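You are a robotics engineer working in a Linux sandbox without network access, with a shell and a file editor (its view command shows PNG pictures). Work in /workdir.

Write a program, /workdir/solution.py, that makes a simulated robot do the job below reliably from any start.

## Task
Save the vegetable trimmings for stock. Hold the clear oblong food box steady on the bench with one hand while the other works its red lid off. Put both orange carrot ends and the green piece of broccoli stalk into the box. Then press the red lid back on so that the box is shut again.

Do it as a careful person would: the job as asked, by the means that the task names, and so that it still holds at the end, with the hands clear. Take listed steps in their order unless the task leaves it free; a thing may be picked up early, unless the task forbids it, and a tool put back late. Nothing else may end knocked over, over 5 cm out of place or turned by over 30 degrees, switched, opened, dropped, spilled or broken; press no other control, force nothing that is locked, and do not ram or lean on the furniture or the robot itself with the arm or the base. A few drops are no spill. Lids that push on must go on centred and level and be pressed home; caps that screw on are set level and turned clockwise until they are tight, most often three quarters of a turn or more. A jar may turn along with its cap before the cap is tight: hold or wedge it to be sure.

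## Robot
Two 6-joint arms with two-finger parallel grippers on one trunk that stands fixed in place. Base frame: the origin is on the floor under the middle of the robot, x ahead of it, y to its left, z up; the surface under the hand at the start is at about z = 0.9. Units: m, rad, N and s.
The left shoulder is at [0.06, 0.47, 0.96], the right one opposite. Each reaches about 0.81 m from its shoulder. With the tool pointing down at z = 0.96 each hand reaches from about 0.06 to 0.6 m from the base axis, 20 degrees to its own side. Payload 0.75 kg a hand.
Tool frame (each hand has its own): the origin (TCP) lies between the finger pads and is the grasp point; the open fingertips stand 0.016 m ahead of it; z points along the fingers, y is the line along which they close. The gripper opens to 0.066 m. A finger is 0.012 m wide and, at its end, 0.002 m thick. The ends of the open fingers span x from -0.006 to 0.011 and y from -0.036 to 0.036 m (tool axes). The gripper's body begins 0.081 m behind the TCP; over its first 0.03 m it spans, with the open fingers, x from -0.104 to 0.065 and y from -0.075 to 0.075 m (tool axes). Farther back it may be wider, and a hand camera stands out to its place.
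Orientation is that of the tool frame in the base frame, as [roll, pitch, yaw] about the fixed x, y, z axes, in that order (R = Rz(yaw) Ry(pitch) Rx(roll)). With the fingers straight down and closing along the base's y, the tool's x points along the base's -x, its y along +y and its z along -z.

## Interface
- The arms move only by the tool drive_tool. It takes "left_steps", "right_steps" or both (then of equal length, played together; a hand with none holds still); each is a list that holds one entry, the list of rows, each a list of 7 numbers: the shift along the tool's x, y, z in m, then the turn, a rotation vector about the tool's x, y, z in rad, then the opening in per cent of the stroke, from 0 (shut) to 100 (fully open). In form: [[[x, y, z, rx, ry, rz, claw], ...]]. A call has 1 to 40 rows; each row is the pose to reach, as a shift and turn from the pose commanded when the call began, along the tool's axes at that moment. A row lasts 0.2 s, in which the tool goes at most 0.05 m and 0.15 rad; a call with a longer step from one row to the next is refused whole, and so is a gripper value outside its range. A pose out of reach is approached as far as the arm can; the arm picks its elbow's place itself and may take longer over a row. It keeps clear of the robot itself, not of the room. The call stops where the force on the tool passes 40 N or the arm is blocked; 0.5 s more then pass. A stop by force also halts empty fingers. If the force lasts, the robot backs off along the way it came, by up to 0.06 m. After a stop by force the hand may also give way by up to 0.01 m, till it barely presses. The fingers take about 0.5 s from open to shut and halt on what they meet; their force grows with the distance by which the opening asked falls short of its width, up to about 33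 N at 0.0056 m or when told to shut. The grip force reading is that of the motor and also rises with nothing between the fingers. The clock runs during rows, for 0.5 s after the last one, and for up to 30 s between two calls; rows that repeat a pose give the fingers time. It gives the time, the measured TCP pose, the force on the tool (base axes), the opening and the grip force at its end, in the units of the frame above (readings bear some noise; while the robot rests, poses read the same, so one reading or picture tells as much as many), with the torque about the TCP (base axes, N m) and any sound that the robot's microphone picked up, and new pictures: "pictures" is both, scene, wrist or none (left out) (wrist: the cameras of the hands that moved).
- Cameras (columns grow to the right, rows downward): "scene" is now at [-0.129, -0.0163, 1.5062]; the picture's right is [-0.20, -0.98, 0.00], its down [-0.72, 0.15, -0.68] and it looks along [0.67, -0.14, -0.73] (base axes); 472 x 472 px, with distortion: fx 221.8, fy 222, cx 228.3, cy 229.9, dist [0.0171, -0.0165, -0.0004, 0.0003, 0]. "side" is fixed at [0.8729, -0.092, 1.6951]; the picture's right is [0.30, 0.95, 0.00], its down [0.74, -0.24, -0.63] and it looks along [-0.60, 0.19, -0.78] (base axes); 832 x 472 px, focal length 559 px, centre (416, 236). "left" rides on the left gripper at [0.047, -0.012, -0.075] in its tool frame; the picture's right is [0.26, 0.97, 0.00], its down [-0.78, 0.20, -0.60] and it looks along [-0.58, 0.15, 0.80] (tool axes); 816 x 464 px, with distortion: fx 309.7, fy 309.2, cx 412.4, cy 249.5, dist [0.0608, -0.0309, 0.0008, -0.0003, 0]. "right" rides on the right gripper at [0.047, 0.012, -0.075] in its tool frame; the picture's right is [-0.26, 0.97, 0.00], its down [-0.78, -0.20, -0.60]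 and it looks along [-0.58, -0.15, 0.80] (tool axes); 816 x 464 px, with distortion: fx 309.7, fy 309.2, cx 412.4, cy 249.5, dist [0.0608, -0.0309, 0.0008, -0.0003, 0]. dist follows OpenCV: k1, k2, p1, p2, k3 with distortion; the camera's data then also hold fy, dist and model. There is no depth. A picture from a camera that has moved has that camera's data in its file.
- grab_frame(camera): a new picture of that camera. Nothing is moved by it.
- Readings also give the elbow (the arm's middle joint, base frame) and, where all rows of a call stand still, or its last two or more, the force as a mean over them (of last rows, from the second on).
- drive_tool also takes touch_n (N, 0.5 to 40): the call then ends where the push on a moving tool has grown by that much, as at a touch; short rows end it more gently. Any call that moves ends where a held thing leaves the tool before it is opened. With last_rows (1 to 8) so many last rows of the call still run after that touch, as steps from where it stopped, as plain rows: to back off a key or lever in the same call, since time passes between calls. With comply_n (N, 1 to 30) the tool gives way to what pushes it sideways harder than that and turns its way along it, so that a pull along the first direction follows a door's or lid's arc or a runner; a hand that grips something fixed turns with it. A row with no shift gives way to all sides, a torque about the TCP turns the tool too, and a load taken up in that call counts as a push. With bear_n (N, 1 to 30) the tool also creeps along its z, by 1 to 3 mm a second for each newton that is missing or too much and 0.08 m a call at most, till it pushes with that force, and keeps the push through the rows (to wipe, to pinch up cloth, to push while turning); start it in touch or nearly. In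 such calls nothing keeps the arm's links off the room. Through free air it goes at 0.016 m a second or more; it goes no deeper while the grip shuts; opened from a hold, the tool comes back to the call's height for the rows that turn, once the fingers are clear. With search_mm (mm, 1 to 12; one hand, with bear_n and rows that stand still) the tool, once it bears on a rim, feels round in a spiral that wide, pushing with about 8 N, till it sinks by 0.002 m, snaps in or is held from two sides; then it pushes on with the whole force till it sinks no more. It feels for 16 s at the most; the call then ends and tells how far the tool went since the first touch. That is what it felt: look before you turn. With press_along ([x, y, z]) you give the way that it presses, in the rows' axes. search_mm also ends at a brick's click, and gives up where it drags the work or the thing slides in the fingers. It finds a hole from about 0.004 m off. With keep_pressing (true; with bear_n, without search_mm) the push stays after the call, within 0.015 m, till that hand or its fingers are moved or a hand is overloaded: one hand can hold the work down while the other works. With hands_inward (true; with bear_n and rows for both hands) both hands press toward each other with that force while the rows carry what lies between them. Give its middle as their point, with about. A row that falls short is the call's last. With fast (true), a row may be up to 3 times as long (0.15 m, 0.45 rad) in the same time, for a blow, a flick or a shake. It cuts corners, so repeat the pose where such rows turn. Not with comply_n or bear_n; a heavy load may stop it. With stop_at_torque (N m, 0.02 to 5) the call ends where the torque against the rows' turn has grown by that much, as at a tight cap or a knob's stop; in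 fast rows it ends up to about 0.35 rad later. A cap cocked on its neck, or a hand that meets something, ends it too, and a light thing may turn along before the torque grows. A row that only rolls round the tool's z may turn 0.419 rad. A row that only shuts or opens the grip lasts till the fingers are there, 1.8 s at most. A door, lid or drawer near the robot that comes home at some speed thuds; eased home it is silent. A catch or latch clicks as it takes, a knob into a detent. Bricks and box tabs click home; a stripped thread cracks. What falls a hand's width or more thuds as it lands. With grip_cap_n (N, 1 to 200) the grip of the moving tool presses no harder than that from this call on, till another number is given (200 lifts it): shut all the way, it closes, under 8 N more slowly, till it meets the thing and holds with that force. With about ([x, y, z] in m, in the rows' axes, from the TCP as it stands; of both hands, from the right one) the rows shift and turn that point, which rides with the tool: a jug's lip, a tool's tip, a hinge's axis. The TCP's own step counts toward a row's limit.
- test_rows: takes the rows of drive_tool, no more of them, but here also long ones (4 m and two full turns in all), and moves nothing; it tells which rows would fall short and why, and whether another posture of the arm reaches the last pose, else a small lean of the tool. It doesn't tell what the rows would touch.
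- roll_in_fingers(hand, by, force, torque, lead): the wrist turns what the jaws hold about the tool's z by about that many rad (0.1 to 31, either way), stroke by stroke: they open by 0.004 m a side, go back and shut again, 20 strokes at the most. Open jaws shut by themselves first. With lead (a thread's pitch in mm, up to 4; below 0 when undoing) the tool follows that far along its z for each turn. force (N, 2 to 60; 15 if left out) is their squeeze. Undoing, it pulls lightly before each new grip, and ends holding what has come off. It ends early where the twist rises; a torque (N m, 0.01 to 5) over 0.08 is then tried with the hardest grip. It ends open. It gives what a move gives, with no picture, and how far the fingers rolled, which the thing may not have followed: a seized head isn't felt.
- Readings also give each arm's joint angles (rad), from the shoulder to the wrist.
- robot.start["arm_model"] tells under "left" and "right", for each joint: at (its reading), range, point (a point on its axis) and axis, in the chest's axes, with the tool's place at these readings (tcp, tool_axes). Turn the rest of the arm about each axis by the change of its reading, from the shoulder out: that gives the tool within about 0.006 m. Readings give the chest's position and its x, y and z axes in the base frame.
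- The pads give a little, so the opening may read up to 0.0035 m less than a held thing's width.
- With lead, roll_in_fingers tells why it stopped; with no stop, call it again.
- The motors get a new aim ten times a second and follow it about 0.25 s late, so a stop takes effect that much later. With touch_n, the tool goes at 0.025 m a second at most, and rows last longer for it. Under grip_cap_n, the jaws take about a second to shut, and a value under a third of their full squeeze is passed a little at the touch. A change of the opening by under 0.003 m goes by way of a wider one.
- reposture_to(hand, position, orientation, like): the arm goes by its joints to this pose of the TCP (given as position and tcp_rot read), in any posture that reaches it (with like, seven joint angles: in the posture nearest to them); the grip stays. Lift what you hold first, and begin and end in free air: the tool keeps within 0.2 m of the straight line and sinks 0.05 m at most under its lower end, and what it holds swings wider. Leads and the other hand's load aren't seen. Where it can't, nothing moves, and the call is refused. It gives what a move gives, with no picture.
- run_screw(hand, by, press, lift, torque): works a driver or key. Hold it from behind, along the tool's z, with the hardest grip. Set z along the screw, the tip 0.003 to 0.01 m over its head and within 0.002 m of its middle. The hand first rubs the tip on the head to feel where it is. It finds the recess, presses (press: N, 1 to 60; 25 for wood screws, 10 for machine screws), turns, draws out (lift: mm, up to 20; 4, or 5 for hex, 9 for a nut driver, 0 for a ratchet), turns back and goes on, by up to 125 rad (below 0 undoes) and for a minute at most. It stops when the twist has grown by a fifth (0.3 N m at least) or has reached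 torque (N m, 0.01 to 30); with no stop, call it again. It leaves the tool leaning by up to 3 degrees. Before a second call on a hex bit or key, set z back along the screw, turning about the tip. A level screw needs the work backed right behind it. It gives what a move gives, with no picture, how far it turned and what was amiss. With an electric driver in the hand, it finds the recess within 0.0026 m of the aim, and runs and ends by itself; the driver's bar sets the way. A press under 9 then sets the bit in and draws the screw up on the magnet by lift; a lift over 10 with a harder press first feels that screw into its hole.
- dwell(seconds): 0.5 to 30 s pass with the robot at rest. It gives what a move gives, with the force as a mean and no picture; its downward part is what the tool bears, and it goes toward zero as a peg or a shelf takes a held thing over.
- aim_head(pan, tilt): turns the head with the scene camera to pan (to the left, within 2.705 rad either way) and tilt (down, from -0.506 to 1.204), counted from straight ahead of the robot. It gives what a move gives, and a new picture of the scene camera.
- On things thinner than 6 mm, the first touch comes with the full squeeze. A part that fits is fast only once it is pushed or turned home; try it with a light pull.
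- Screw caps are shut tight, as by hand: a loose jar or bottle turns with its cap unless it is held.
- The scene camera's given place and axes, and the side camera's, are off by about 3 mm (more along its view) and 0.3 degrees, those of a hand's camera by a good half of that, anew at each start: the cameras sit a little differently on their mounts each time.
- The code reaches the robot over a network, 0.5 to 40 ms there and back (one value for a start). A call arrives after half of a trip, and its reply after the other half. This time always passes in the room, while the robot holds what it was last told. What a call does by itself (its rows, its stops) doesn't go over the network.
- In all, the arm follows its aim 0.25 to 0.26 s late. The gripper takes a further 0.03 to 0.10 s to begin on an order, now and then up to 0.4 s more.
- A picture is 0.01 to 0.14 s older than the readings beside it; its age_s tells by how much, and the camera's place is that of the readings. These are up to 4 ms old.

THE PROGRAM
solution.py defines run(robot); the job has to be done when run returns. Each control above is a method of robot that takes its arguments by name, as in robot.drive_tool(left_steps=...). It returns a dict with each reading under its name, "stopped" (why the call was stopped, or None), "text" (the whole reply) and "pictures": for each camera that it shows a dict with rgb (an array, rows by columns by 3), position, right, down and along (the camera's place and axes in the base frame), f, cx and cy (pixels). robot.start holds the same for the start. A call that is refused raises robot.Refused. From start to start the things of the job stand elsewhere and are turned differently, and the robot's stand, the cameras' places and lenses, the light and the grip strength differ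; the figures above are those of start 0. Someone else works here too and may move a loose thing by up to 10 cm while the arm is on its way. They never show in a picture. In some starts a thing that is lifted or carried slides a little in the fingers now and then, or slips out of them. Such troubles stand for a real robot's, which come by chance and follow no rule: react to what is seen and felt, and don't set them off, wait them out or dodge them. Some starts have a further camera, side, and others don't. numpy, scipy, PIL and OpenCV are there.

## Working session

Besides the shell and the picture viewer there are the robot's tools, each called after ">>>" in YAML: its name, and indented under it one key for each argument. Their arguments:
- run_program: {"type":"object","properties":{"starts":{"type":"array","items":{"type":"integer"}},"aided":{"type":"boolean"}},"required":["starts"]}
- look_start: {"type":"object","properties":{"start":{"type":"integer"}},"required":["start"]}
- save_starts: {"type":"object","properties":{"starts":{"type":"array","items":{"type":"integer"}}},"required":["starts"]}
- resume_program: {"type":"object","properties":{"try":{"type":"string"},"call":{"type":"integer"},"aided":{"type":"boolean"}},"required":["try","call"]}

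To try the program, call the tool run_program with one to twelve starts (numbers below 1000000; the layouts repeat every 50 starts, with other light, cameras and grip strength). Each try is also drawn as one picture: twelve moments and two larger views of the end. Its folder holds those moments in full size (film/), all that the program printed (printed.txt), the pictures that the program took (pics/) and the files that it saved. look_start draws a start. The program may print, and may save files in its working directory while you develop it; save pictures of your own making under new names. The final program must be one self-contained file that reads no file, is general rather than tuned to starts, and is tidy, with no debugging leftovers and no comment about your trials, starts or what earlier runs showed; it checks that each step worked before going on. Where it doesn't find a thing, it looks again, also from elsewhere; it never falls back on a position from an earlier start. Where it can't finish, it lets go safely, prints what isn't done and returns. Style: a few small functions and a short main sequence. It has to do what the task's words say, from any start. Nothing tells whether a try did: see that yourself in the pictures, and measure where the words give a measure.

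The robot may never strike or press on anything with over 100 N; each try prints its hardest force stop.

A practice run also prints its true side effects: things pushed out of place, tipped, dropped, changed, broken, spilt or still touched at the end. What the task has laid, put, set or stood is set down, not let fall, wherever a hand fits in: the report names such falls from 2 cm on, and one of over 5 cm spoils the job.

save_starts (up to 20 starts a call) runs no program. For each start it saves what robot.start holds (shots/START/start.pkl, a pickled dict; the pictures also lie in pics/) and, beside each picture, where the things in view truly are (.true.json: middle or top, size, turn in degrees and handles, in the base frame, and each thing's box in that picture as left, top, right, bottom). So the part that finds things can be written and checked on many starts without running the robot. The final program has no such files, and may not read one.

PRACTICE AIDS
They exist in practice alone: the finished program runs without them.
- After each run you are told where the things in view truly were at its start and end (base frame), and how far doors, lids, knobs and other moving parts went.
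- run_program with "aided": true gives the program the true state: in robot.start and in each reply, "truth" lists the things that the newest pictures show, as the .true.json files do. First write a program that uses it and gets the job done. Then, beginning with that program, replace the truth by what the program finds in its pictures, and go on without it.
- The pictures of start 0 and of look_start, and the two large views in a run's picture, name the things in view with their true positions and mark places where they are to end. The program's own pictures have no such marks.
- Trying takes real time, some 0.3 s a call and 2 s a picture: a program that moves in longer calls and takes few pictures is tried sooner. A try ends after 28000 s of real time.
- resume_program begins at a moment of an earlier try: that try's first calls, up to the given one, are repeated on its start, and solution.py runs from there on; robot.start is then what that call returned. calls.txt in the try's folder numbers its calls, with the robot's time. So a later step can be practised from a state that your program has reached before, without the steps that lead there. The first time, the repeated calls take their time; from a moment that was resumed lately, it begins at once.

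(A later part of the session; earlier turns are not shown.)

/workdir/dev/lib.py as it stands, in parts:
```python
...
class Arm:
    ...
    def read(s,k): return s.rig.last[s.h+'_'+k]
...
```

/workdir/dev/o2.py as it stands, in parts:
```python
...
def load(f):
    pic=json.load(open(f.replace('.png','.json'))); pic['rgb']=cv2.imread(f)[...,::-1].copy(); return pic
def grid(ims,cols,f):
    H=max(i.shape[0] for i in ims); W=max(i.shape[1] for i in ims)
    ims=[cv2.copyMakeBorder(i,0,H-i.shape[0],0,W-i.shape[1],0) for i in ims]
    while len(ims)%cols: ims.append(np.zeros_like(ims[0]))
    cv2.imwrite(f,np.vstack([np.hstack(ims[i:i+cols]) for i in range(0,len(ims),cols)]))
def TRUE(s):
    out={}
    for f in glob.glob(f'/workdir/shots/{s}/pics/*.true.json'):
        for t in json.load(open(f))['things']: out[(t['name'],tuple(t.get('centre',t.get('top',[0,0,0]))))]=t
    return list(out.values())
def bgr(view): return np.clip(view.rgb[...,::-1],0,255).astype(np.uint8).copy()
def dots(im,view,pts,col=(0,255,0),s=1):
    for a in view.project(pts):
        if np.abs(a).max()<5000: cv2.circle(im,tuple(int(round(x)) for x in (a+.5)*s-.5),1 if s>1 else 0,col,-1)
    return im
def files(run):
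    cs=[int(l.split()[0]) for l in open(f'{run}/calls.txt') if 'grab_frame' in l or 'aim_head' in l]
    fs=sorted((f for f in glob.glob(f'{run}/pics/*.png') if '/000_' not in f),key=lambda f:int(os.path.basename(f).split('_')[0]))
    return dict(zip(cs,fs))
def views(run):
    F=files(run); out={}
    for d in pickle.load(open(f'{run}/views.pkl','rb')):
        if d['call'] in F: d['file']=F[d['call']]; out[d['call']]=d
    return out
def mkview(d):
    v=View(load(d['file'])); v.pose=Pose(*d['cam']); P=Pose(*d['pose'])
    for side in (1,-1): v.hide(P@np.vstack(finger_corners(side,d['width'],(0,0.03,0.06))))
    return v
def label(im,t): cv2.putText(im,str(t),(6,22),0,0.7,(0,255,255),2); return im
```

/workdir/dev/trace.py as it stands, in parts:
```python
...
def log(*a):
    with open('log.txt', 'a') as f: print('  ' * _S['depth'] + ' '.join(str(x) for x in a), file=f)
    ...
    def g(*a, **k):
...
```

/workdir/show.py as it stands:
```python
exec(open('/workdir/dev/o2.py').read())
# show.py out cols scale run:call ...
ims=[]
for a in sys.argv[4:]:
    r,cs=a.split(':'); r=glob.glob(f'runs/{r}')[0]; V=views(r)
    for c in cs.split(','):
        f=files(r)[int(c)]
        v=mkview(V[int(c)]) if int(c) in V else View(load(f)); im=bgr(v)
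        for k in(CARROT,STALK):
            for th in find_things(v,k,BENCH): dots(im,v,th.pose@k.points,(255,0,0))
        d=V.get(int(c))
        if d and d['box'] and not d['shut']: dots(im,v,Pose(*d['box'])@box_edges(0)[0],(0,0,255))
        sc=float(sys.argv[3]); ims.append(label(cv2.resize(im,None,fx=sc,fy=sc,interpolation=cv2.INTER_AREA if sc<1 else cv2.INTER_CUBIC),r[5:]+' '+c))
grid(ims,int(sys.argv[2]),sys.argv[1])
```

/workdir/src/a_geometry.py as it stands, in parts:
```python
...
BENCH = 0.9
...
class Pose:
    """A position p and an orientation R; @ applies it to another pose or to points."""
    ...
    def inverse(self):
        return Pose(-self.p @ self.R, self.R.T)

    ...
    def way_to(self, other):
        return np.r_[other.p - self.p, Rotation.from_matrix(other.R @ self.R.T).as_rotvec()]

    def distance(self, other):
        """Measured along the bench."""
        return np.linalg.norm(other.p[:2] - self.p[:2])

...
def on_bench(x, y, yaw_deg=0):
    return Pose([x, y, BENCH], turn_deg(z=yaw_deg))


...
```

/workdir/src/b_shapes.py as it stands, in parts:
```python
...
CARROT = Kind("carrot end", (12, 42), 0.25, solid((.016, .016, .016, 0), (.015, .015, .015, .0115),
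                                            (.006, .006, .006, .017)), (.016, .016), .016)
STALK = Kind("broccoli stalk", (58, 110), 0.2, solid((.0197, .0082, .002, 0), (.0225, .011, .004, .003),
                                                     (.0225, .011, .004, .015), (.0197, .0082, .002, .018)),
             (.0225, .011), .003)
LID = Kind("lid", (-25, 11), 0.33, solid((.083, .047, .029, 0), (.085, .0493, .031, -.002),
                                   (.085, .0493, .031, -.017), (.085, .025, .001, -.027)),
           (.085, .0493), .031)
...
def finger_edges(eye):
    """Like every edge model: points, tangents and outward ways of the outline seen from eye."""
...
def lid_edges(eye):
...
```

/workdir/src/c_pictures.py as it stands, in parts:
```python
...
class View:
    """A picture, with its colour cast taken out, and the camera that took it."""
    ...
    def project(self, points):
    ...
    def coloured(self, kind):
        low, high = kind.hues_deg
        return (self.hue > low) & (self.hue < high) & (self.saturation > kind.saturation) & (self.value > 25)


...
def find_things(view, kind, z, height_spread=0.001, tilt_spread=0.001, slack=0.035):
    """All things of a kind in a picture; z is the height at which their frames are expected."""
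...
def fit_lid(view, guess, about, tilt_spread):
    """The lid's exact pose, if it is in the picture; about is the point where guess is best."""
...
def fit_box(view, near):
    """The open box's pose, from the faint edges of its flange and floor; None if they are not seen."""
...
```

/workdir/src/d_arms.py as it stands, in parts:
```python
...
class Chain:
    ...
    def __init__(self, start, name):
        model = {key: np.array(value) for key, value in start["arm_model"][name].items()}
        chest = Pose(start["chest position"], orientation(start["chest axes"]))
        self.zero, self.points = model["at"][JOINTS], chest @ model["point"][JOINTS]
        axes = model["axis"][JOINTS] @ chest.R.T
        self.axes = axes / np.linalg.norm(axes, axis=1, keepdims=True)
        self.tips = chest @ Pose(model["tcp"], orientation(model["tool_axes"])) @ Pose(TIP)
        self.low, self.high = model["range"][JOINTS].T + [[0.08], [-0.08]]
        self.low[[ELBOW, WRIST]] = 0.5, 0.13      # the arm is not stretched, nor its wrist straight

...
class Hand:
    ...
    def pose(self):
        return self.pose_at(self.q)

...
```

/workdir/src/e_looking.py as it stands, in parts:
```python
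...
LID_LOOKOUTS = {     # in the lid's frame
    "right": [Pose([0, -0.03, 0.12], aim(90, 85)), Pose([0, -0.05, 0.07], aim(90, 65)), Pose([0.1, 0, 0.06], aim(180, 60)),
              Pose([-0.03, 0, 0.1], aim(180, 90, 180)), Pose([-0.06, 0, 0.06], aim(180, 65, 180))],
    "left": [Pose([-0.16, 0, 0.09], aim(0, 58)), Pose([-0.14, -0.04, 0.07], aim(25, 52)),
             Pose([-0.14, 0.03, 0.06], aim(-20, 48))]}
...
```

View /workdir/v/a.png

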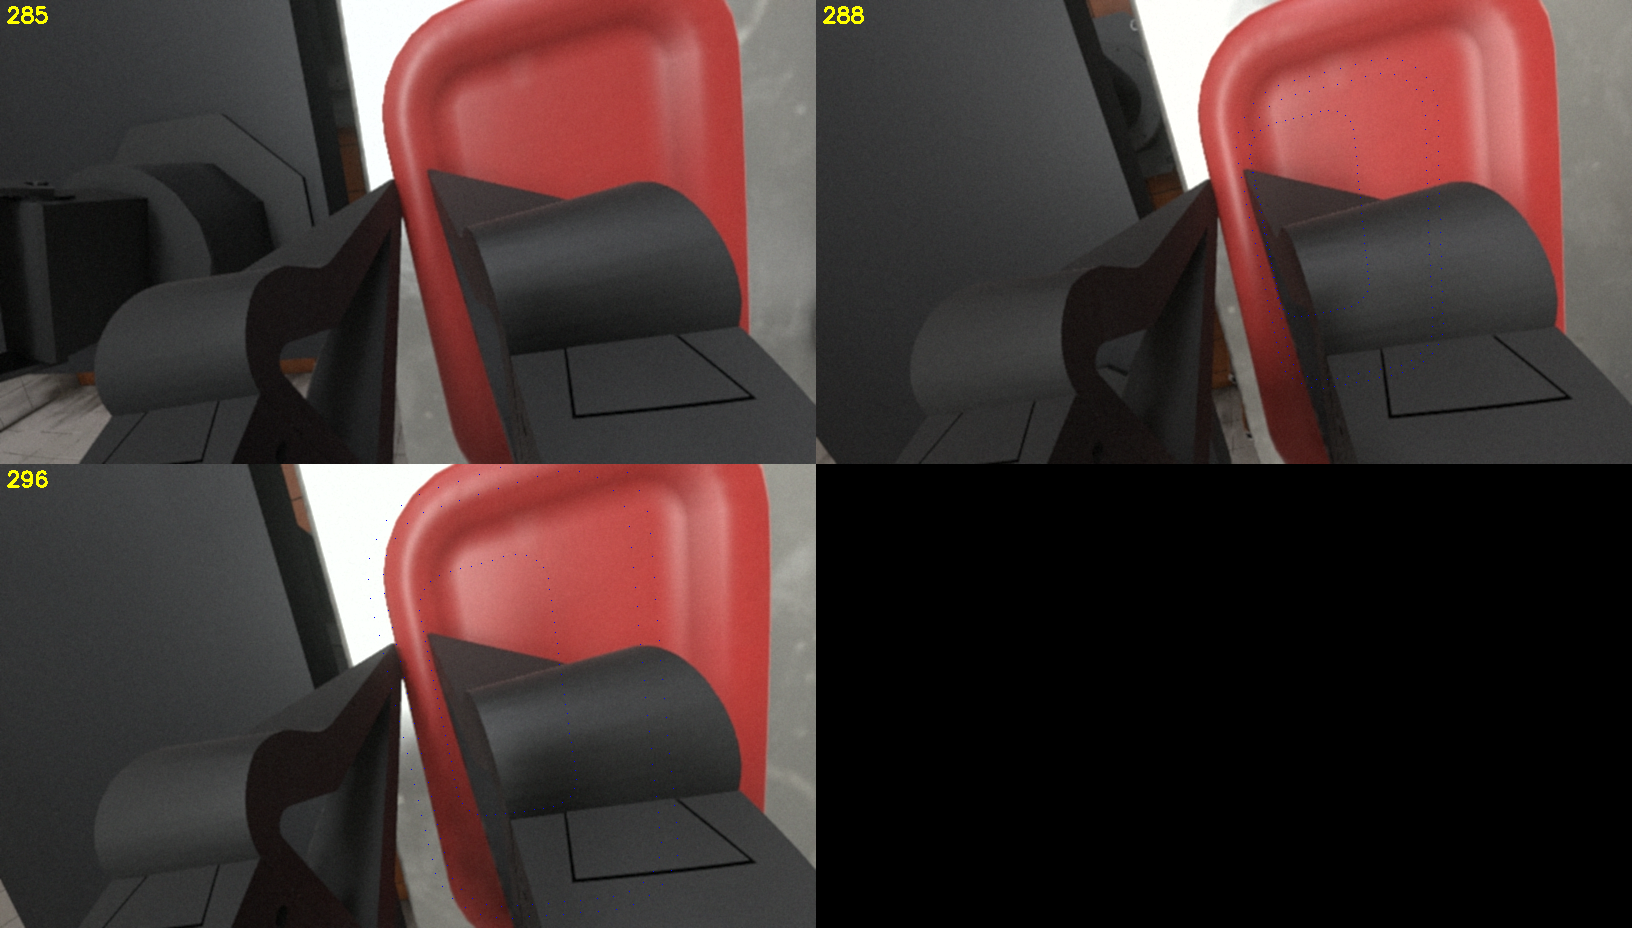

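```bash
cd /workdir && grep -n "take_stock\|TROUBLE" runs/022_start3/log.txt | cut -c1-260 | head -30; grep -n "grab_frame" runs/022_start3/calls.txt | wc -l; python3 - <<'E'
exec(open('/workdir/dev/o2.py').read())
F=files('runs/022_start3'); print([ (c,os.path.basename(f)) for c,f in F.items() if 'scene' in f])
E
```

```text
31:    > take_stock 
34:    = take_stock in[] out[car [349.2  41.9 900. ] y-104.0 t0.0, bro [371.7 127.8 899.9] y-36.8 t0.0, car [457.8 109.  900. ] y-61.9 t0.0] 
43:        !! TROUBLE the carrot end is not where it was
51:    > take_stock 
54:    = take_stock in[] out[car [398.2  72.3 900. ] y-132.6 t0.0, bro [371.6 127.8 899.9] y-36.7 t0.0, car [187.1 119.6 899.9] y-87.0 t0.0] 
111:  > take_stock 
115:  = take_stock in[] out[car [398.2  72.3 900. ] y-132.6 t0.0, bro [371.6 127.8 899.9] y-36.7 t0.0, car [458.  109.5 900. ] y-116.4 t0.0] 
133:  > take_stock 
137:  = take_stock in[car [294.  -98.3 899.9] y-88.2 t0.0] out[bro [371.8 127.8 899.9] y-35.9 t0.0, car [457.8 109.6 900. ] y-76.4 t0.0] 
157:  > take_stock 
161:  = take_stock in[car [293.8 -98.3 900. ] y-86.4 t0.0, car [ 317.8 -173.6  900. ] y-91.3 t0.0] out[bro [371.6 127.8 899.9] y-36.7 t0.0] 
182:  > take_stock 
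186:  = take_stock in[bro [ 297.8 -134.6  899.3] y-89.6 t0.0, car [ 317.7 -180.6  900.6] y-96.6 t0.0, car [290.6 -88.2 900. ] y-85.9 t0.0] out[] 
210:      !! TROUBLE the fingers have missed the lid's rim
239:      !! TROUBLE the fingers have missed the lid's rim
268:      !! TROUBLE the fingers have missed the lid's rim
297:      !! TROUBLE the fingers have missed the lid's rim
88
[(3, '004_scene.png'), (22, '028_scene.png'), (23, '029_scene.png'), (36, '045_scene.png'), (84, '103_scene.png'), (105, '127_scene.png'), (126, '151_scene.png'), (147, '174_scene.png'), (151, '178_scene.png'), (155, '182_scene.png'), (175, '203_scene.png'), (179, '207_scene.png'), (199, '228_scene.png'), (203, '232_scene.png'), (223, '253_scene.png'), (227, '257_scene.png'), (247, '278_scene.png'), (251, '282_scene.png')]
```

```bash
cd /workdir && cat > t24.py <<'E'
exec(open('/workdir/dev/o2.py').read())
import re
def cases(pattern):
    for run in sorted(glob.glob(pattern)):
        if not os.path.exists(run+'/views.pkl'): continue
        L=open(run+'/log.txt').read().split('\n'); V=views(run); last=None
        for l in L:
            m=re.search(r'\[(\d+)\] look',l)
            if m: last=int(m.group(1))
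            if '= fit_box' in l and last in V: yield run,V[last]
def one(a):
    run,d=a; v=mkview(d); t=time.process_time(); B=fit_box(v,Pose(*d['box'])); t=time.process_time()-t
    T=[t for t in d['truth'] or [] if t['name']=='food box']
    if not T or B is None: return '%s %d %s %s'%(run[5:],d['call'],B and B.p,T)
    T=T[0]
    return '%s %d d=%s dz=%.1f dyaw=%.1f w=%.3f %.1fs'%(run[5:],d['call'],((B.p-T['centre'])[:2]*1000).round(1),B.p[2]*1000-900,(B.yaw_deg-T['yaw']+90)%180-90,d['width'],t)
if __name__=='__main__':
    from multiprocessing import Pool
    with Pool(2) as p:
        for l in p.imap(one,list(cases(sys.argv[1]))): print(l)
E
OMP_NUM_THREADS=1 python3 t24.py 'runs/022*'
```

```text
022_start0 76 d=[-7.5 -0.3] dz=-0.6 dyaw=-0.2 w=0.066 0.5s
022_start0 86 d=[-6.6 -0.9] dz=-1.8 dyaw=0.2 w=0.030 0.5s
022_start0 96 d=[-6.8 -0.4] dz=-1.8 dyaw=0.2 w=0.066 0.5s
022_start0 106 d=[-9.3 -1.3] dz=0.1 dyaw=1.2 w=0.031 0.5s
022_start0 116 d=[-7.  -0.7] dz=-1.6 dyaw=-0.2 w=0.066 0.5s
022_start0 127 d=[-8.8 -1.1] dz=0.1 dyaw=1.2 w=0.042 0.6s
022_start0 137 d=[-6.8 -0.1] dz=-1.5 dyaw=0.1 w=0.066 0.6s
022_start0 154 d=[-7.5  0.3] dz=-0.5 dyaw=0.2 w=0.066 0.6s
022_start0 177 d=[-7.1 -0.7] dz=-1.1 dyaw=0.0 w=0.066 0.5s
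022_start0 200 d=[-7.9 -0.3] dz=-0.7 dyaw=0.1 w=0.066 0.6s
022_start0 223 d=[-7.3  0. ] dz=-1.2 dyaw=0.1 w=0.066 0.6s
022_start10 71 d=[2.2 2.1] dz=-1.2 dyaw=1.5 w=0.066 0.6s
022_start10 82 d=[2.4 2.3] dz=-0.8 dyaw=1.6 w=0.031 0.6s
022_start10 92 d=[1.8 2.3] dz=-0.7 dyaw=1.4 w=0.066 0.6s
022_start10 103 d=[1.2 2.6] dz=-0.5 dyaw=1.6 w=0.030 0.6s
022_start10 113 d=[1.3 2.7] dz=-0.3 dyaw=1.4 w=0.066 0.6s
022_start10 123 d=[2.5 2.7] dz=-1.2 dyaw=2.0 w=0.042 0.6s
022_start10 133 d=[1.4 2.7] dz=-0.4 dyaw=1.7 w=0.066 0.6s
022_start10 142 d=[1.8 2.6] dz=-0.7 dyaw=1.4 w=0.066 0.6s
022_start10 165 d=[1.8 2.4] dz=-0.8 dyaw=1.3 w=0.066 0.6s
022_start10 188 d=[2.5 2.5] dz=-1.5 dyaw=1.3 w=0.066 0.6s
022_start2 110 d=[-6.4  7.4] dz=0.0 dyaw=0.3 w=0.066 0.6s
022_start2 120 d=[-6.1  7.3] dz=-1.2 dyaw=0.0 w=0.031 0.6s
022_start2 130 d=[-5.3  7.1] dz=-1.1 dyaw=0.3 w=0.066 0.6s
022_start2 140 d=[-6.2  7.1] dz=-1.0 dyaw=0.4 w=0.030 0.6s
022_start2 150 d=[-5.2  6.8] dz=-1.2 dyaw=-0.0 w=0.066 0.6s
022_start2 160 d=[-6.7  7.1] dz=-0.6 dyaw=0.2 w=0.020 0.5s
022_start2 170 d=[-6.   7.7] dz=-0.1 dyaw=-0.4 w=0.066 0.5s
022_start2 179 d=[-6.2  7.6] dz=0.0 dyaw=-0.5 w=0.066 0.6s
022_start2 202 d=[-5.1  7.5] dz=-1.6 dyaw=-0.1 w=0.066 0.6s
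022_start2 225 d=[-4.6  6.8] dz=-1.5 dyaw=-0.9 w=0.066 0.6s
022_start2 249 d=[-4.9  7.6] dz=-1.4 dyaw=-0.6 w=0.066 0.6s
022_start2 273 d=[-5.9  7.6] dz=-0.3 dyaw=-0.9 w=0.066 0.6s
022_start2 315 d=[-7.3  8.9] dz=1.7 dyaw=0.4 w=0.066 0.6s
022_start3 86 d=[ 0.6 -0.7] dz=-0.9 dyaw=1.2 w=0.066 0.6s
022_start3 97 d=[-1.7 -1.1] dz=0.7 dyaw=2.1 w=0.030 0.5s
022_start3 107 d=[-0.4 -0.7] dz=0.3 dyaw=1.3 w=0.066 0.5s
022_start3 118 d=[-1.1 -0.9] dz=0.4 dyaw=1.1 w=0.031 0.6s
022_start3 128 d=[-0.8 -0.6] dz=0.4 dyaw=1.0 w=0.066 0.6s
022_start3 139 d=[-1.5 -1.1] dz=0.5 dyaw=1.4 w=0.042 0.6s
022_start3 149 d=[-0.2 -1.4] dz=-1.1 dyaw=1.1 w=0.066 0.5s
022_start3 159 d=[-0.5 -1.1] dz=-0.3 dyaw=0.9 w=0.066 0.6s
022_start3 183 d=[-0.1 -0.6] dz=-0.6 dyaw=1.0 w=0.066 0.5s
022_start3 207 d=[-0.4 -0.7] dz=-0.6 dyaw=0.8 w=0.066 0.5s
022_start3 231 d=[-0.2 -0.5] dz=0.0 dyaw=1.0 w=0.066 0.5s
022_start3 255 d=[-0.4 -0.8] dz=-0.1 dyaw=0.6 w=0.066 0.5s
```

```bash
cd /workdir && for s in 0 10 2 3; do echo == $s; grep "fit_lid\|spot_lid" runs/022_start$s/log.txt | head -16 | sed -E 's/ +/ /g' | awk '{printf "%s ", $(NF-1)} END{print ""}'; done; python3 show.py v/a.png 2 1.6 022_start3:23,36
```

```text
== 0
y-90.2 y-90.1 y-90.2 y-90.2 y-90.0 y-90.1 y-88.6 y-89.9 y-90.3 y-90.3 y-90.1 y-89.9 y-90.3 y-90.1 y-89.9 y-88.8 
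== 10
y-89.4 y-89.1 y-89.1 y-89.5 y-89.2 y-89.2 y-90.8 y-89.6 y-89.7 y-89.4 y-89.3 y-89.4 y-89.6 y-89.6 y-89.7 y-88.3 
== 2
y-90.5 y-89.3 y-89.8 y-90.1 y-90.3 y-90.4 y-86.2 y-89.7 y-90.2 y-90.7 y-90.4 y-89.9 y-90.4 y-90.5 y-90.6 y-89.6 
== 3
y-89.6 y-89.2 y-89.1 y-89.6 y-89.6 y-89.6 y-89.8 y-89.5 y-89.7 y-89.8 y-89.6 y-89.6 y-89.7 y-89.7 y-89.6 y-89.7 
```

View /workdir/v/a.png

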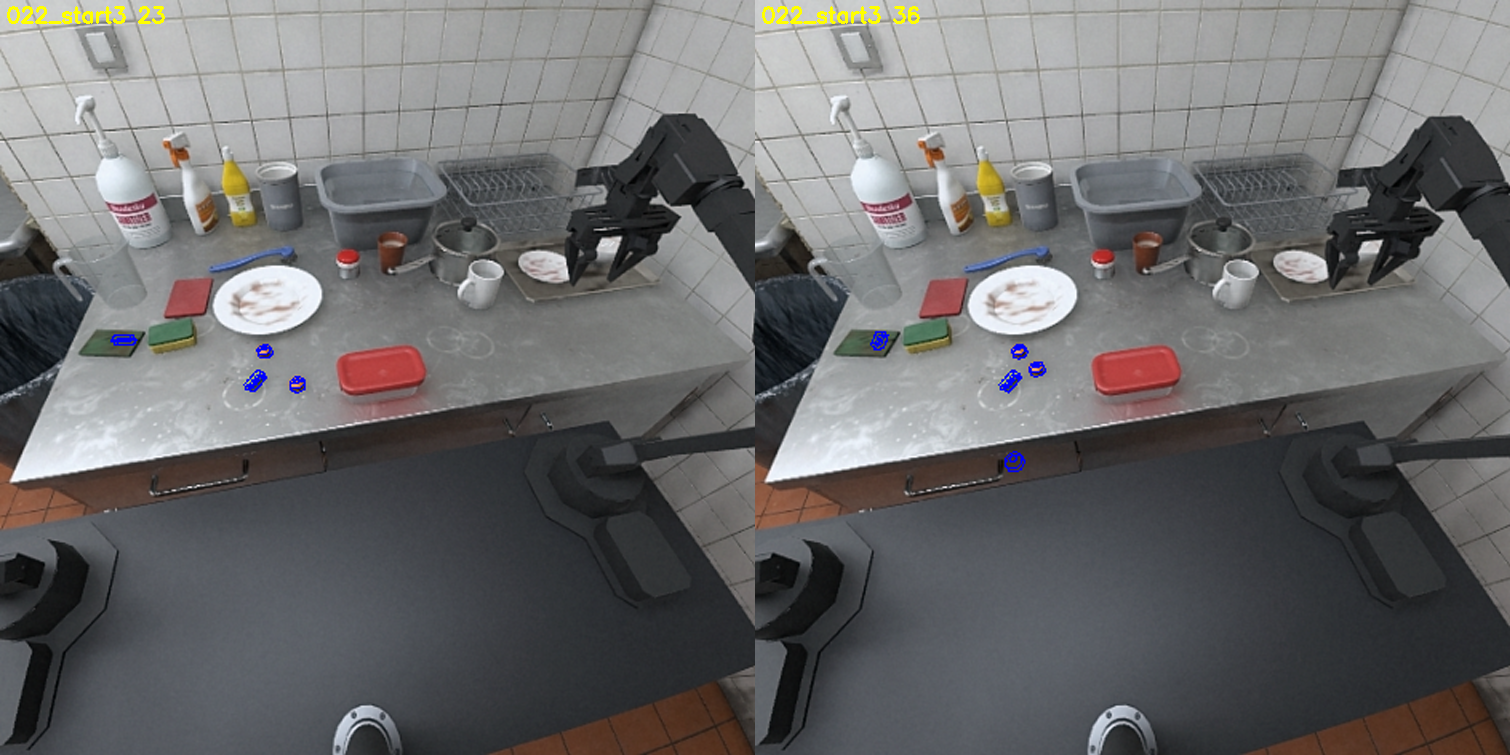

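```bash
cd /workdir && cat > t25.py <<'E'
exec(open('/workdir/dev/o2.py').read())
def stats(v,T,tag):
    out=[]
    box=[t for t in T if t['name']=='food box']
    if not box: return out
    B=on_bench(*box[0]['centre'][:2])
    for k in (CARROT,STALK):
        for th in find_things(v,k,BENCH):
            if th.pose.distance(B)>0.6: continue
            d=min([np.linalg.norm(th.pose.p[:2]-t['centre'][:2]) for t in T if t['name']==k.name] or [9])
            m=np.zeros(v.hue.shape,np.uint8); cv2.fillConvexPoly(m,cv2.convexHull(v.project(th.pose@k.points).round().astype(np.int32)),1)
            m=(m>0)&v.coloured(k)
            ch=np.percentile((v.saturation*v.value)[m],75)
            out.append((k.name[:3],d<0.03,round(float(ch)),round(float(np.percentile(v.saturation[m],75)),2),round(float(np.median(v.hue[m]))),round(th.pose.distance(B),2),tag))
    return out
def one(a):
    if isinstance(a,int):
        return stats(View(load(f'shots/{a}/pics/000_scene.png')),TRUE(a),'s%d'%a)
    run,d=a
    return stats(mkview(d),d['truth'] or [],'%s:%d'%(run[5:],d['call'])) if d['pose'][0][2]>1.0 else []
if __name__=='__main__':
    from multiprocessing import Pool
    jobs=list(range(35))+[(r,d) for r in sorted(glob.glob('runs/022*')) for d in views(r).values()]
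    with Pool(2) as p: R=sum(p.map(one,jobs),[])
    for k in('car','bro'):
        for scene in (1,0):
            A=np.array([r[2:5] for r in R if r[0]==k and r[1] and (r[6][0]=='s')==scene])
            print(k,'scene' if scene else 'wrist','true',len(A),np.percentile(A,[0,5,50,95,100],axis=0).T.round(2).tolist())
        for r in R:
            if r[0]==k and not r[1]: print('   false',r)
E
ls shots/0/pics; OMP_NUM_THREADS=1 python3 t25.py
```

```text
000_left.json
000_left.png
000_left.true.json
000_right.json
000_right.png
000_right.true.json
000_scene.json
000_scene.png
000_scene.true.json
000_side.json
000_side.png
000_side.true.json
car scene true 68 [[94.0, 100.35, 116.0, 138.65, 147.0], [0.59, 0.6, 0.66, 0.7, 0.72], [20.0, 20.35, 22.0, 23.0, 24.0]]
car wrist true 148 [[92.0, 102.0, 121.5, 164.95, 181.0], [0.64, 0.67, 0.76, 0.78, 0.79], [19.0, 20.0, 22.0, 23.0, 24.0]]
   false ('car', np.False_, 47, 0.46, 14, np.float64(0.56), 's2')
   false ('car', np.False_, 16, 0.29, 17, np.float64(0.34), 's24')
   false ('car', np.False_, 18, 0.3, 18, np.float64(0.25), 's31')
   false ('car', np.False_, 15, 0.27, 25, np.float64(0.19), 's34')
   false ('car', np.False_, 26, 0.49, 14, np.float64(0.42), '022_start0:198')
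   false ('car', np.False_, 32, 0.53, 15, np.float64(0.44), '022_start10:160')
   false ('car', np.False_, 31, 0.5, 15, np.float64(0.43), '022_start2:177')
   false ('car', np.False_, 29, 0.5, 15, np.float64(0.43), '022_start2:200')
   false ('car', np.False_, 28, 0.5, 15, np.float64(0.44), '022_start2:220')
   false ('car', np.False_, 25, 0.52, 15, np.float64(0.43), '022_start2:247')
   false ('car', np.False_, 28, 0.53, 15, np.float64(0.43), '022_start2:267')
   false ('car', np.False_, 27, 0.5, 15, np.float64(0.42), '022_start2:271')
   false ('car', np.False_, 25, 0.5, 15, np.float64(0.41), '022_start2:313')
   false ('car', np.False_, 28, 0.54, 16, np.float64(0.43), '022_start3:153')
   false ('car', np.False_, 27, 0.52, 16, np.float64(0.43), '022_start3:177')
   false ('car', np.False_, 26, 0.53, 16, np.float64(0.43), '022_start3:201')
   false ('car', np.False_, 27, 0.51, 15, np.float64(0.44), '022_start3:205')
   false ('car', np.False_, 27, 0.53, 16, np.float64(0.43), '022_start3:225')
   false ('car', np.False_, 26, 0.53, 15, np.float64(0.43), '022_start3:229')
   false ('car', np.False_, 25, 0.52, 16, np.float64(0.44), '022_start3:253')
bro scene true 35 [[50.0, 52.7, 61.0, 75.3, 80.0], [0.36, 0.38, 0.4, 0.42, 0.44], [71.0, 71.0, 76.0, 79.0, 80.0]]
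bro wrist true 60 [[44.0, 47.9, 52.0, 65.25, 75.0], [0.34, 0.36, 0.4, 0.45, 0.46], [73.0, 73.0, 76.0, 78.05, 79.0]]
```

```bash
cd /workdir && python3 - <<'E'
exec(open('/workdir/dev/o2.py').read())
for f in ['runs/022_start3/pics/029_scene.png','runs/022_start0/pics/004_scene.png','runs/022_start2/pics/004_scene.png','runs/022_start10/pics/004_scene.png']+[f'shots/{s}/pics/000_scene.png' for s in range(0,35,3)]:
    if not os.path.exists(f): continue
    v=View(load(f)); ch=v.saturation*v.value; out=[]
    for k in (STALK,LID):
        m=cv2.morphologyEx(v.coloured(k).astype(np.uint8),cv2.MORPH_OPEN,np.ones((2,2),np.uint8)); n,L,S,C=cv2.connectedComponentsWithStats(m)
        for th in find_things(v,k,BENCH if k is STALK else 0.95,0.001 if k is STALK else 0.03):
            u=v.project(th.pose.p); i=1+np.argmin(np.linalg.norm(C[1:]-u,axis=1))
            out.append('%s %s ch%d h%d v%d'%(k.name[:3],(th.pose.p[:2]*100).round(),ch[L==i].max(),np.median(v.hue[L==i]),np.median(v.value[L==i])))
    print(f[5:14],out)
E
```

```text
022_start ['bro [37. 13.] ch73 h78 v127', 'bro [55. 43.] ch21 h88 v87', 'lid [ 31. -13.] ch121 h0 v180', 'lid [72. 31.] ch89 h-1 v156']
/0/pics/0 ['bro [32.  8.] ch84 h80 v153', 'bro [60. 47.] ch23 h89 v98', 'lid [ 36. -14.] ch137 h0 v205', 'lid [79. 30.] ch94 h-1 v175']
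/3/pics/0 ['bro [37. 13.] ch66 h75 v110', 'bro [55. 43.] ch22 h80 v87', 'lid [ 31. -13.] ch111 h0 v155']
/6/pics/0 ['bro [41. -6.] ch67 h78 v120', 'lid [ 36. -18.] ch108 h1 v152', 'lid [79. 25.] ch77 h-1 v141']
/9/pics/0 ['bro [38.  8.] ch62 h71 v114', 'lid [ 31. -19.] ch119 h1 v158']
/12/pics/ ['bro [42.  1.] ch69 h75 v138', 'bro [71. 49.] ch17 h87 v75', 'lid [ 46. -14.] ch112 h0 v164', 'lid [88. 30.] ch74 h-2 v140']
/15/pics/ ['bro [42. 11.] ch71 h77 v115', 'lid [ 41. -18.] ch114 h0 v161']
/18/pics/ ['bro [31. -2.] ch77 h71 v160', 'lid [ 30. -18.] ch123 h1 v176', 'lid [72. 25.] ch89 h0 v152']
/21/pics/ ['bro [42. 13.] ch75 h70 v150', 'lid [ 30. -13.] ch121 h1 v163']
/24/pics/ ['bro [26. -1.] ch67 h75 v148', 'lid [ 30. -19.] ch109 h0 v159', 'lid [72. 24.] ch80 h-1 v137']
/27/pics/ ['bro [27.  0.] ch74 h74 v132', 'lid [ 30. -20.] ch117 h1 v165', 'lid [71. 23.] ch88 h1 v145']
/30/pics/ ['bro [28.  8.] ch71 h76 v159', 'lid [ 31. -18.] ch119 h0 v172', 'lid [72. 25.] ch88 h-1 v156']
/33/pics/ ['bro [48. 14.] ch60 h76 v104', 'lid [ 36. -14.] ch103 h0 v144', 'lid [78. 30.] ch74 h-1 v132']
```

```bash
cd /workdir && sed -E 's/ +/ /g' runs/022_start2/log.txt | head -64 | cut -c1-170 | grep -v TRUE
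```

```text
> find_box 
 = spot_lid [ 305.5 -244.4 968. ] y-90.5 t0.0 
 [3] look right
 = fit_lid [ 317.8 -243. 968.5] y-89.3 t1.7 
 errors right [-0.1 -0.3 0.1 1.5 1.1 1.1] [-2. -0.9 0.2] miss 0.1 mount 1.00
 [5] look right
 = fit_lid [ 303.3 -242.7 969.6] y-89.8 t0.9 
 errors right [-0.5 -0.5 0.2 1.9 1.8 0.8] [ 1.5 2.2 -0.4] miss 0.6 mount 1.00
 [7] look right
 = fit_lid [ 305. -244.9 966.3] y-90.1 t0.1 
 errors right [-0.6 -0.4 0.1 2.1 1.9 0.7] [ 1.8 2.3 -0. ] miss 0.8 mount 1.00
 [9] look right
 = fit_lid [ 304.3 -245.2 967.2] y-90.3 t0.4 
 errors right [-0.8 -0.5 0.2 2.1 1.8 0.6] [1.6 3.3 0.3] miss 0.8 mount 1.00
 [11] look right
 = fit_lid [ 304.7 -244.8 968.3] y-90.4 t1.0 
 errors right [-0.9 -0.4 0. 2.1 2. 0.5] [ 1.3 3.6 -0.2] miss 0.8 mount 1.00
 [13] go left [ 307. -84. 1058.] off [ 0.2 1.4 -13.1] [1.9 0.3 0.1] q [ 0.78 0.26 1.31 -0.52] w 0.0659
 [14] look left
 = fit_lid [ 310. -265.1 990.4] y-86.2 t6.2 
 errors left [ 0.4 -0.1 0.3 -3.7 3. -3.8] [0.3 1.9 0.4] miss 0.4 mount 0.63
 [15] go left [ 267. -104. 1038.] off [ 0.6 -2.5 -8. ] [ 0.3 0. -0.5] q [ 1.12 -0.01 0.86 0.19] w 0.0659
 [16] look left
 = fit_lid [ 308.6 -243.7 967.7] y-89.7 t0.1 
 errors left [ 0.7 0.1 0.5 -3.9 2.2 -3.6] [0.8 5.1 1.5] miss 0.5 mount 0.99
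 [18] look left
 = fit_lid [ 305.7 -247.2 978.6] y-90.2 t1.4 
 errors left [ 1.4 1. -0.8 -5.2 2.5 -2.6] [ 1.4 10. 1.1] miss 3.6 mount 0.99
 !! TROUBLE the views of the lid do not agree
> let_go 
 [19] jaws right 0.0749 {} -> 0.0659 0.0
 [20] jaws left 0.0749 {} -> 0.0659 0.0
> find_box 
 = spot_lid [ 305.6 -244. 968.1] y-90.7 t0.0 
 [24] look right
 = fit_lid [ 306.4 -244.3 968.3] y-90.4 t1.3 
 errors right [ 0. -0.3 0.1 1.2 1. 1.5] [-3.1 -0.2 0. ] miss 0.2 mount 1.00
 [26] look right
 = fit_lid [ 302.8 -241.9 970.2] y-89.9 t1.3 
 errors right [-0.5 -0.6 0.2 1.8 1.9 1.1] [ 1.7 3.6 -0.6] miss 1.0 mount 1.00
 [28] look right
 = fit_lid [ 304.9 -243.6 965.7] y-90.4 t0.4 
 errors right [-0.8 -0.3 -0. 2.1 2. 0.8] [ 0.9 3.5 -0.1] miss 1.2 mount 1.00
 [30] look right
 = fit_lid [ 304.1 -244.8 966.9] y-90.5 t0.5 
 errors right [-1.1 -0.5 0.1 2.1 1.9 0.5] [0.4 4.8 0.2] miss 1.2 mount 1.00
 [32] look right
 = fit_lid [ 304.7 -244.6 968.5] y-90.6 t1.0 
 errors right [-1.2 -0.4 -0.1 2.1 2. 0.3] [-0. 5.4 -0.5] miss 1.2 mount 1.00
 [34] go left [ 308. -84. 1058.] off [ 3.2 2.5 -9.7] [1.6 0.1 0.6] q [ 0.7 0.35 1.3 -0.46] w 0.0659
 [35] look left
 = fit_lid [ 306.3 -243.2 963.1] y-89.6 t0.5 
 errors left [ 0.3 -0.1 0.2 -3.7 3. -4.1] [0.3 2.2 0.3] miss 0.4 mount 0.99
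 [36] go left [ 267. -104. 1038.] off [ 1. -2.5 -8. ] [ 0.5 0.1 -0.8] q [1.11 0. 0.87 0.17] w 0.0659
 [37] look left
 = fit_lid [ 308.3 -243.9 968.2] y-90.0 t0.2 
 errors left [ 0.6 0. 0.6 -3.8 2.2 -4.2] [0.4 5.1 1.4] miss 0.5 mount 0.99
 [39] look left
 = fit_lid [ 305.3 -243.7 969.9] y-90.3 t0.6 
 errors left [ 0.8 0. 0.7 -4.1 2.1 -3.9] [1.7 5.4 1.7] miss 0.8 mount 0.99
 = spot_lid [ 305.7 -244.4 968. ] y-90.3 t0.0 
> open_box 
 > clear_the_way 
```

```bash
cd /workdir && cat > t26.py <<'E'
exec(open('/workdir/dev/o2.py').read())
V=views('runs/022_start2'); ims=[]
for c in (14,16,18,39):
    d=V[c]; v=mkview(d); lid=Pose(*d['lid']); P=Pose(*d['pose'])
    fits=[]; fe=fit_edges
    def rec(*a,**k):
        f=fe(*a,**k); fits.append(f); return f
    fit_edges=rec; L=fit_lid(v,lid,P.p,0.06); fit_edges=fe
    print(c,[(f.hits,round(f.share,2),(f.pose.p*1000).round().astype(int).tolist()) for f in fits])
    im=cv2.resize(bgr(v),None,fx=2,fy=2,interpolation=cv2.INTER_CUBIC)
    dots(im,v,L@lid_edges(L.inverse()@v.pose.p)[0],(0,255,0),2); dots(im,v,P@finger_edges(0)[0],(255,255,0),2)
    ims.append(label(im[0:700,400:1400].copy(),c))
grid(ims,2,'v/a.png')
E
python3 t26.py
```

```text
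14 [(np.int64(135), np.float64(1.0), [310, -265, 990]), (np.int64(135), np.float64(1.0), [310, -265, 990]), (np.int64(135), np.float64(1.0), [310, -265, 990]), (np.int64(135), np.float64(1.0), [310, -265, 990]), (np.int64(102), np.float64(0.76), [310, -264, 990]), (np.int64(135), np.float64(1.0), [310, -265, 990]), (np.int64(135), np.float64(1.0), [310, -265, 990]), (np.int64(135), np.float64(1.0), [310, -265, 990])]
16 [(np.int64(109), np.float64(0.98), [309, -244, 968]), (np.int64(109), np.float64(0.98), [309, -244, 968]), (np.int64(109), np.float64(0.98), [309, -244, 968]), (np.int64(109), np.float64(0.98), [309, -244, 968]), (np.int64(109), np.float64(0.98), [309, -244, 968]), (np.int64(109), np.float64(0.98), [309, -244, 968]), (np.int64(109), np.float64(0.98), [309, -244, 968]), (np.int64(109), np.float64(0.98), [309, -244, 968])]
18 [(np.int64(135), np.float64(1.0), [306, -247, 979]), (np.int64(135), np.float64(1.0), [306, -247, 979]), (np.int64(135), np.float64(1.0), [306, -247, 979]), (np.int64(135), np.float64(1.0), [306, -247, 979]), (np.int64(135), np.float64(1.0), [306, -247, 979]), (np.int64(135), np.float64(1.0), [306, -247, 979]), (np.int64(135), np.float64(1.0), [306, -247, 979]), (np.int64(135), np.float64(1.0), [306, -247, 979])]
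39 [(np.int64(135), np.float64(1.0), [305, -244, 970]), (np.int64(135), np.float64(1.0), [305, -244, 970]), (np.int64(135), np.float64(1.0), [305, -244, 970]), (np.int64(135), np.float64(1.0), [305, -244, 970]), (np.int64(135), np.float64(1.0), [305, -244, 970]), (np.int64(135), np.float64(1.0), [305, -244, 970]), (np.int64(135), np.float64(1.0), [305, -244, 970]), (np.int64(135), np.float64(1.0), [305, -244, 970])]
```

View /workdir/v/a.png

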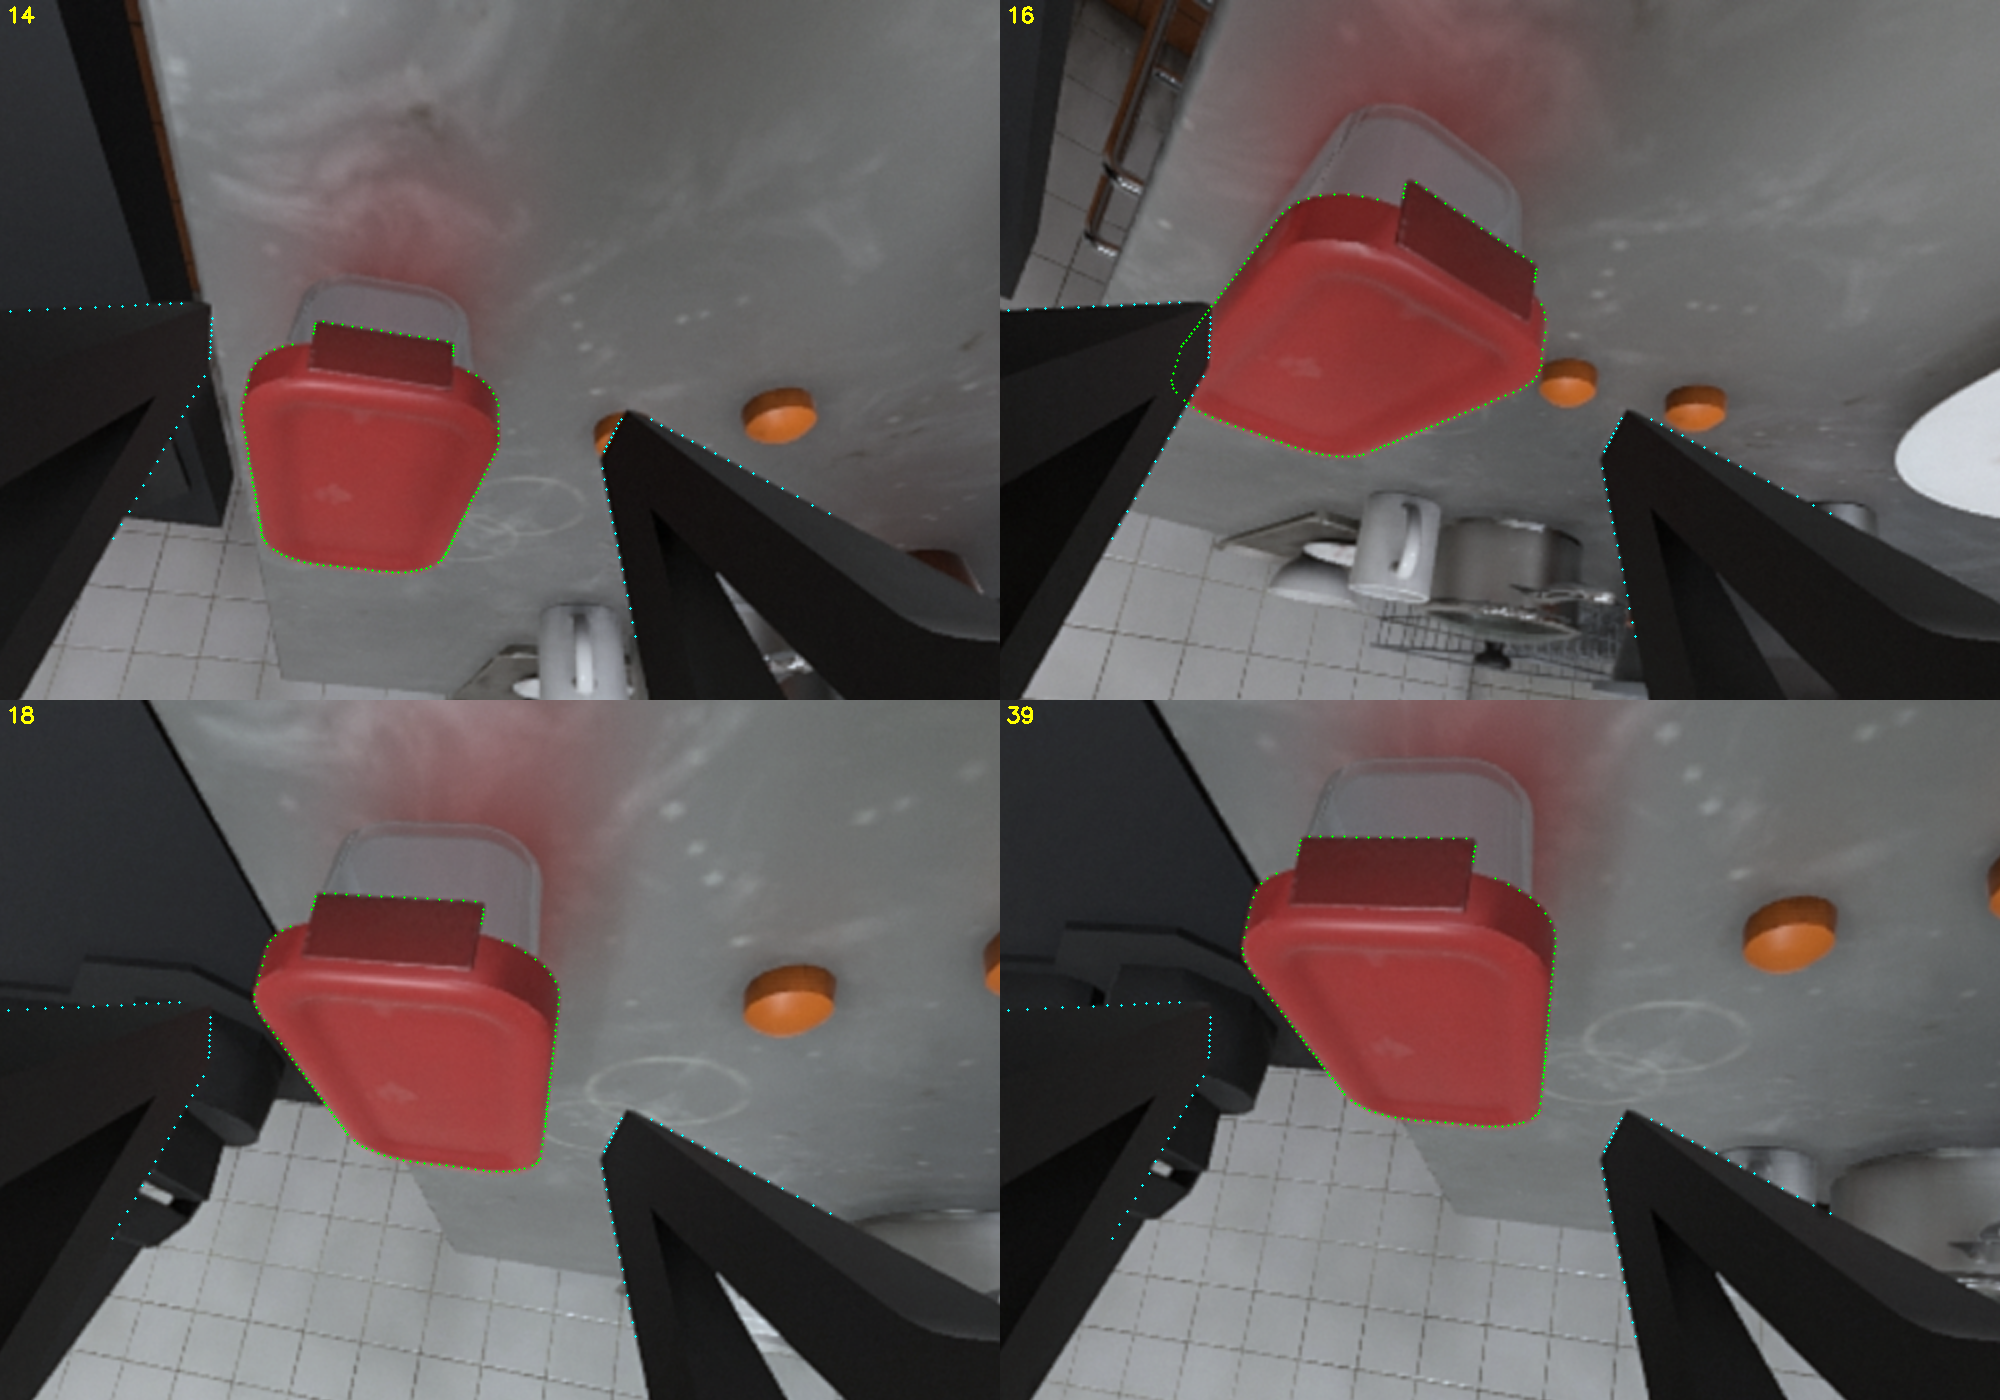

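```bash
cd /workdir && sed -n '15,19p;36,40p' runs/022_start2/calls.txt; python3 - <<'E'
exec(open('/workdir/dev/o2.py').read())
V=views('runs/022_start2')
for c in (16,37,18,39):
    d=V[c]; P=Pose(*d['pose']); lid=Pose(*d['lid']); g=lid@LID_LOOKOUTS['left'][1 if c in(16,37) else 2]
    J=json.load(open(d['file'].replace('.png','.json')))
    print(c,(g.way_to(P)[:3]*1000).round(1),np.degrees(g.way_to(P)[3:]).round(1),'cam',(np.array(J['position'])-d['cam'][0])*1000,J.get('age_s'))
E
```

```text
15 31.9 s drive_tool
16 31.9 s grab_frame
17 34.8 s drive_tool
18 34.8 s grab_frame
19 36.3 s drive_tool
36 74.0 s drive_tool
37 74.0 s grab_frame
38 77.1 s drive_tool
39 77.1 s grab_frame
40 82.8 s drive_tool
16 [ 0.6 -2.5 -8. ] [ 0.3  0.  -0.5] cam [ -6.3274 -12.4934   5.6259] 0.018
37 [ 1.  -2.5 -8. ] [ 0.5  0.1 -0.8] cam [ -6.4184 -12.4113   5.5053] 0.03
18 [0.8 1.9 5.3] [ 0.2 -0.1  0.6] cam [-2.3026 -8.2994  7.9144] 0.027
39 [1.2 1.  7.3] [-2.6 -1.6  0.8] cam [-2.7685 -9.24    7.9714] 0.02
```

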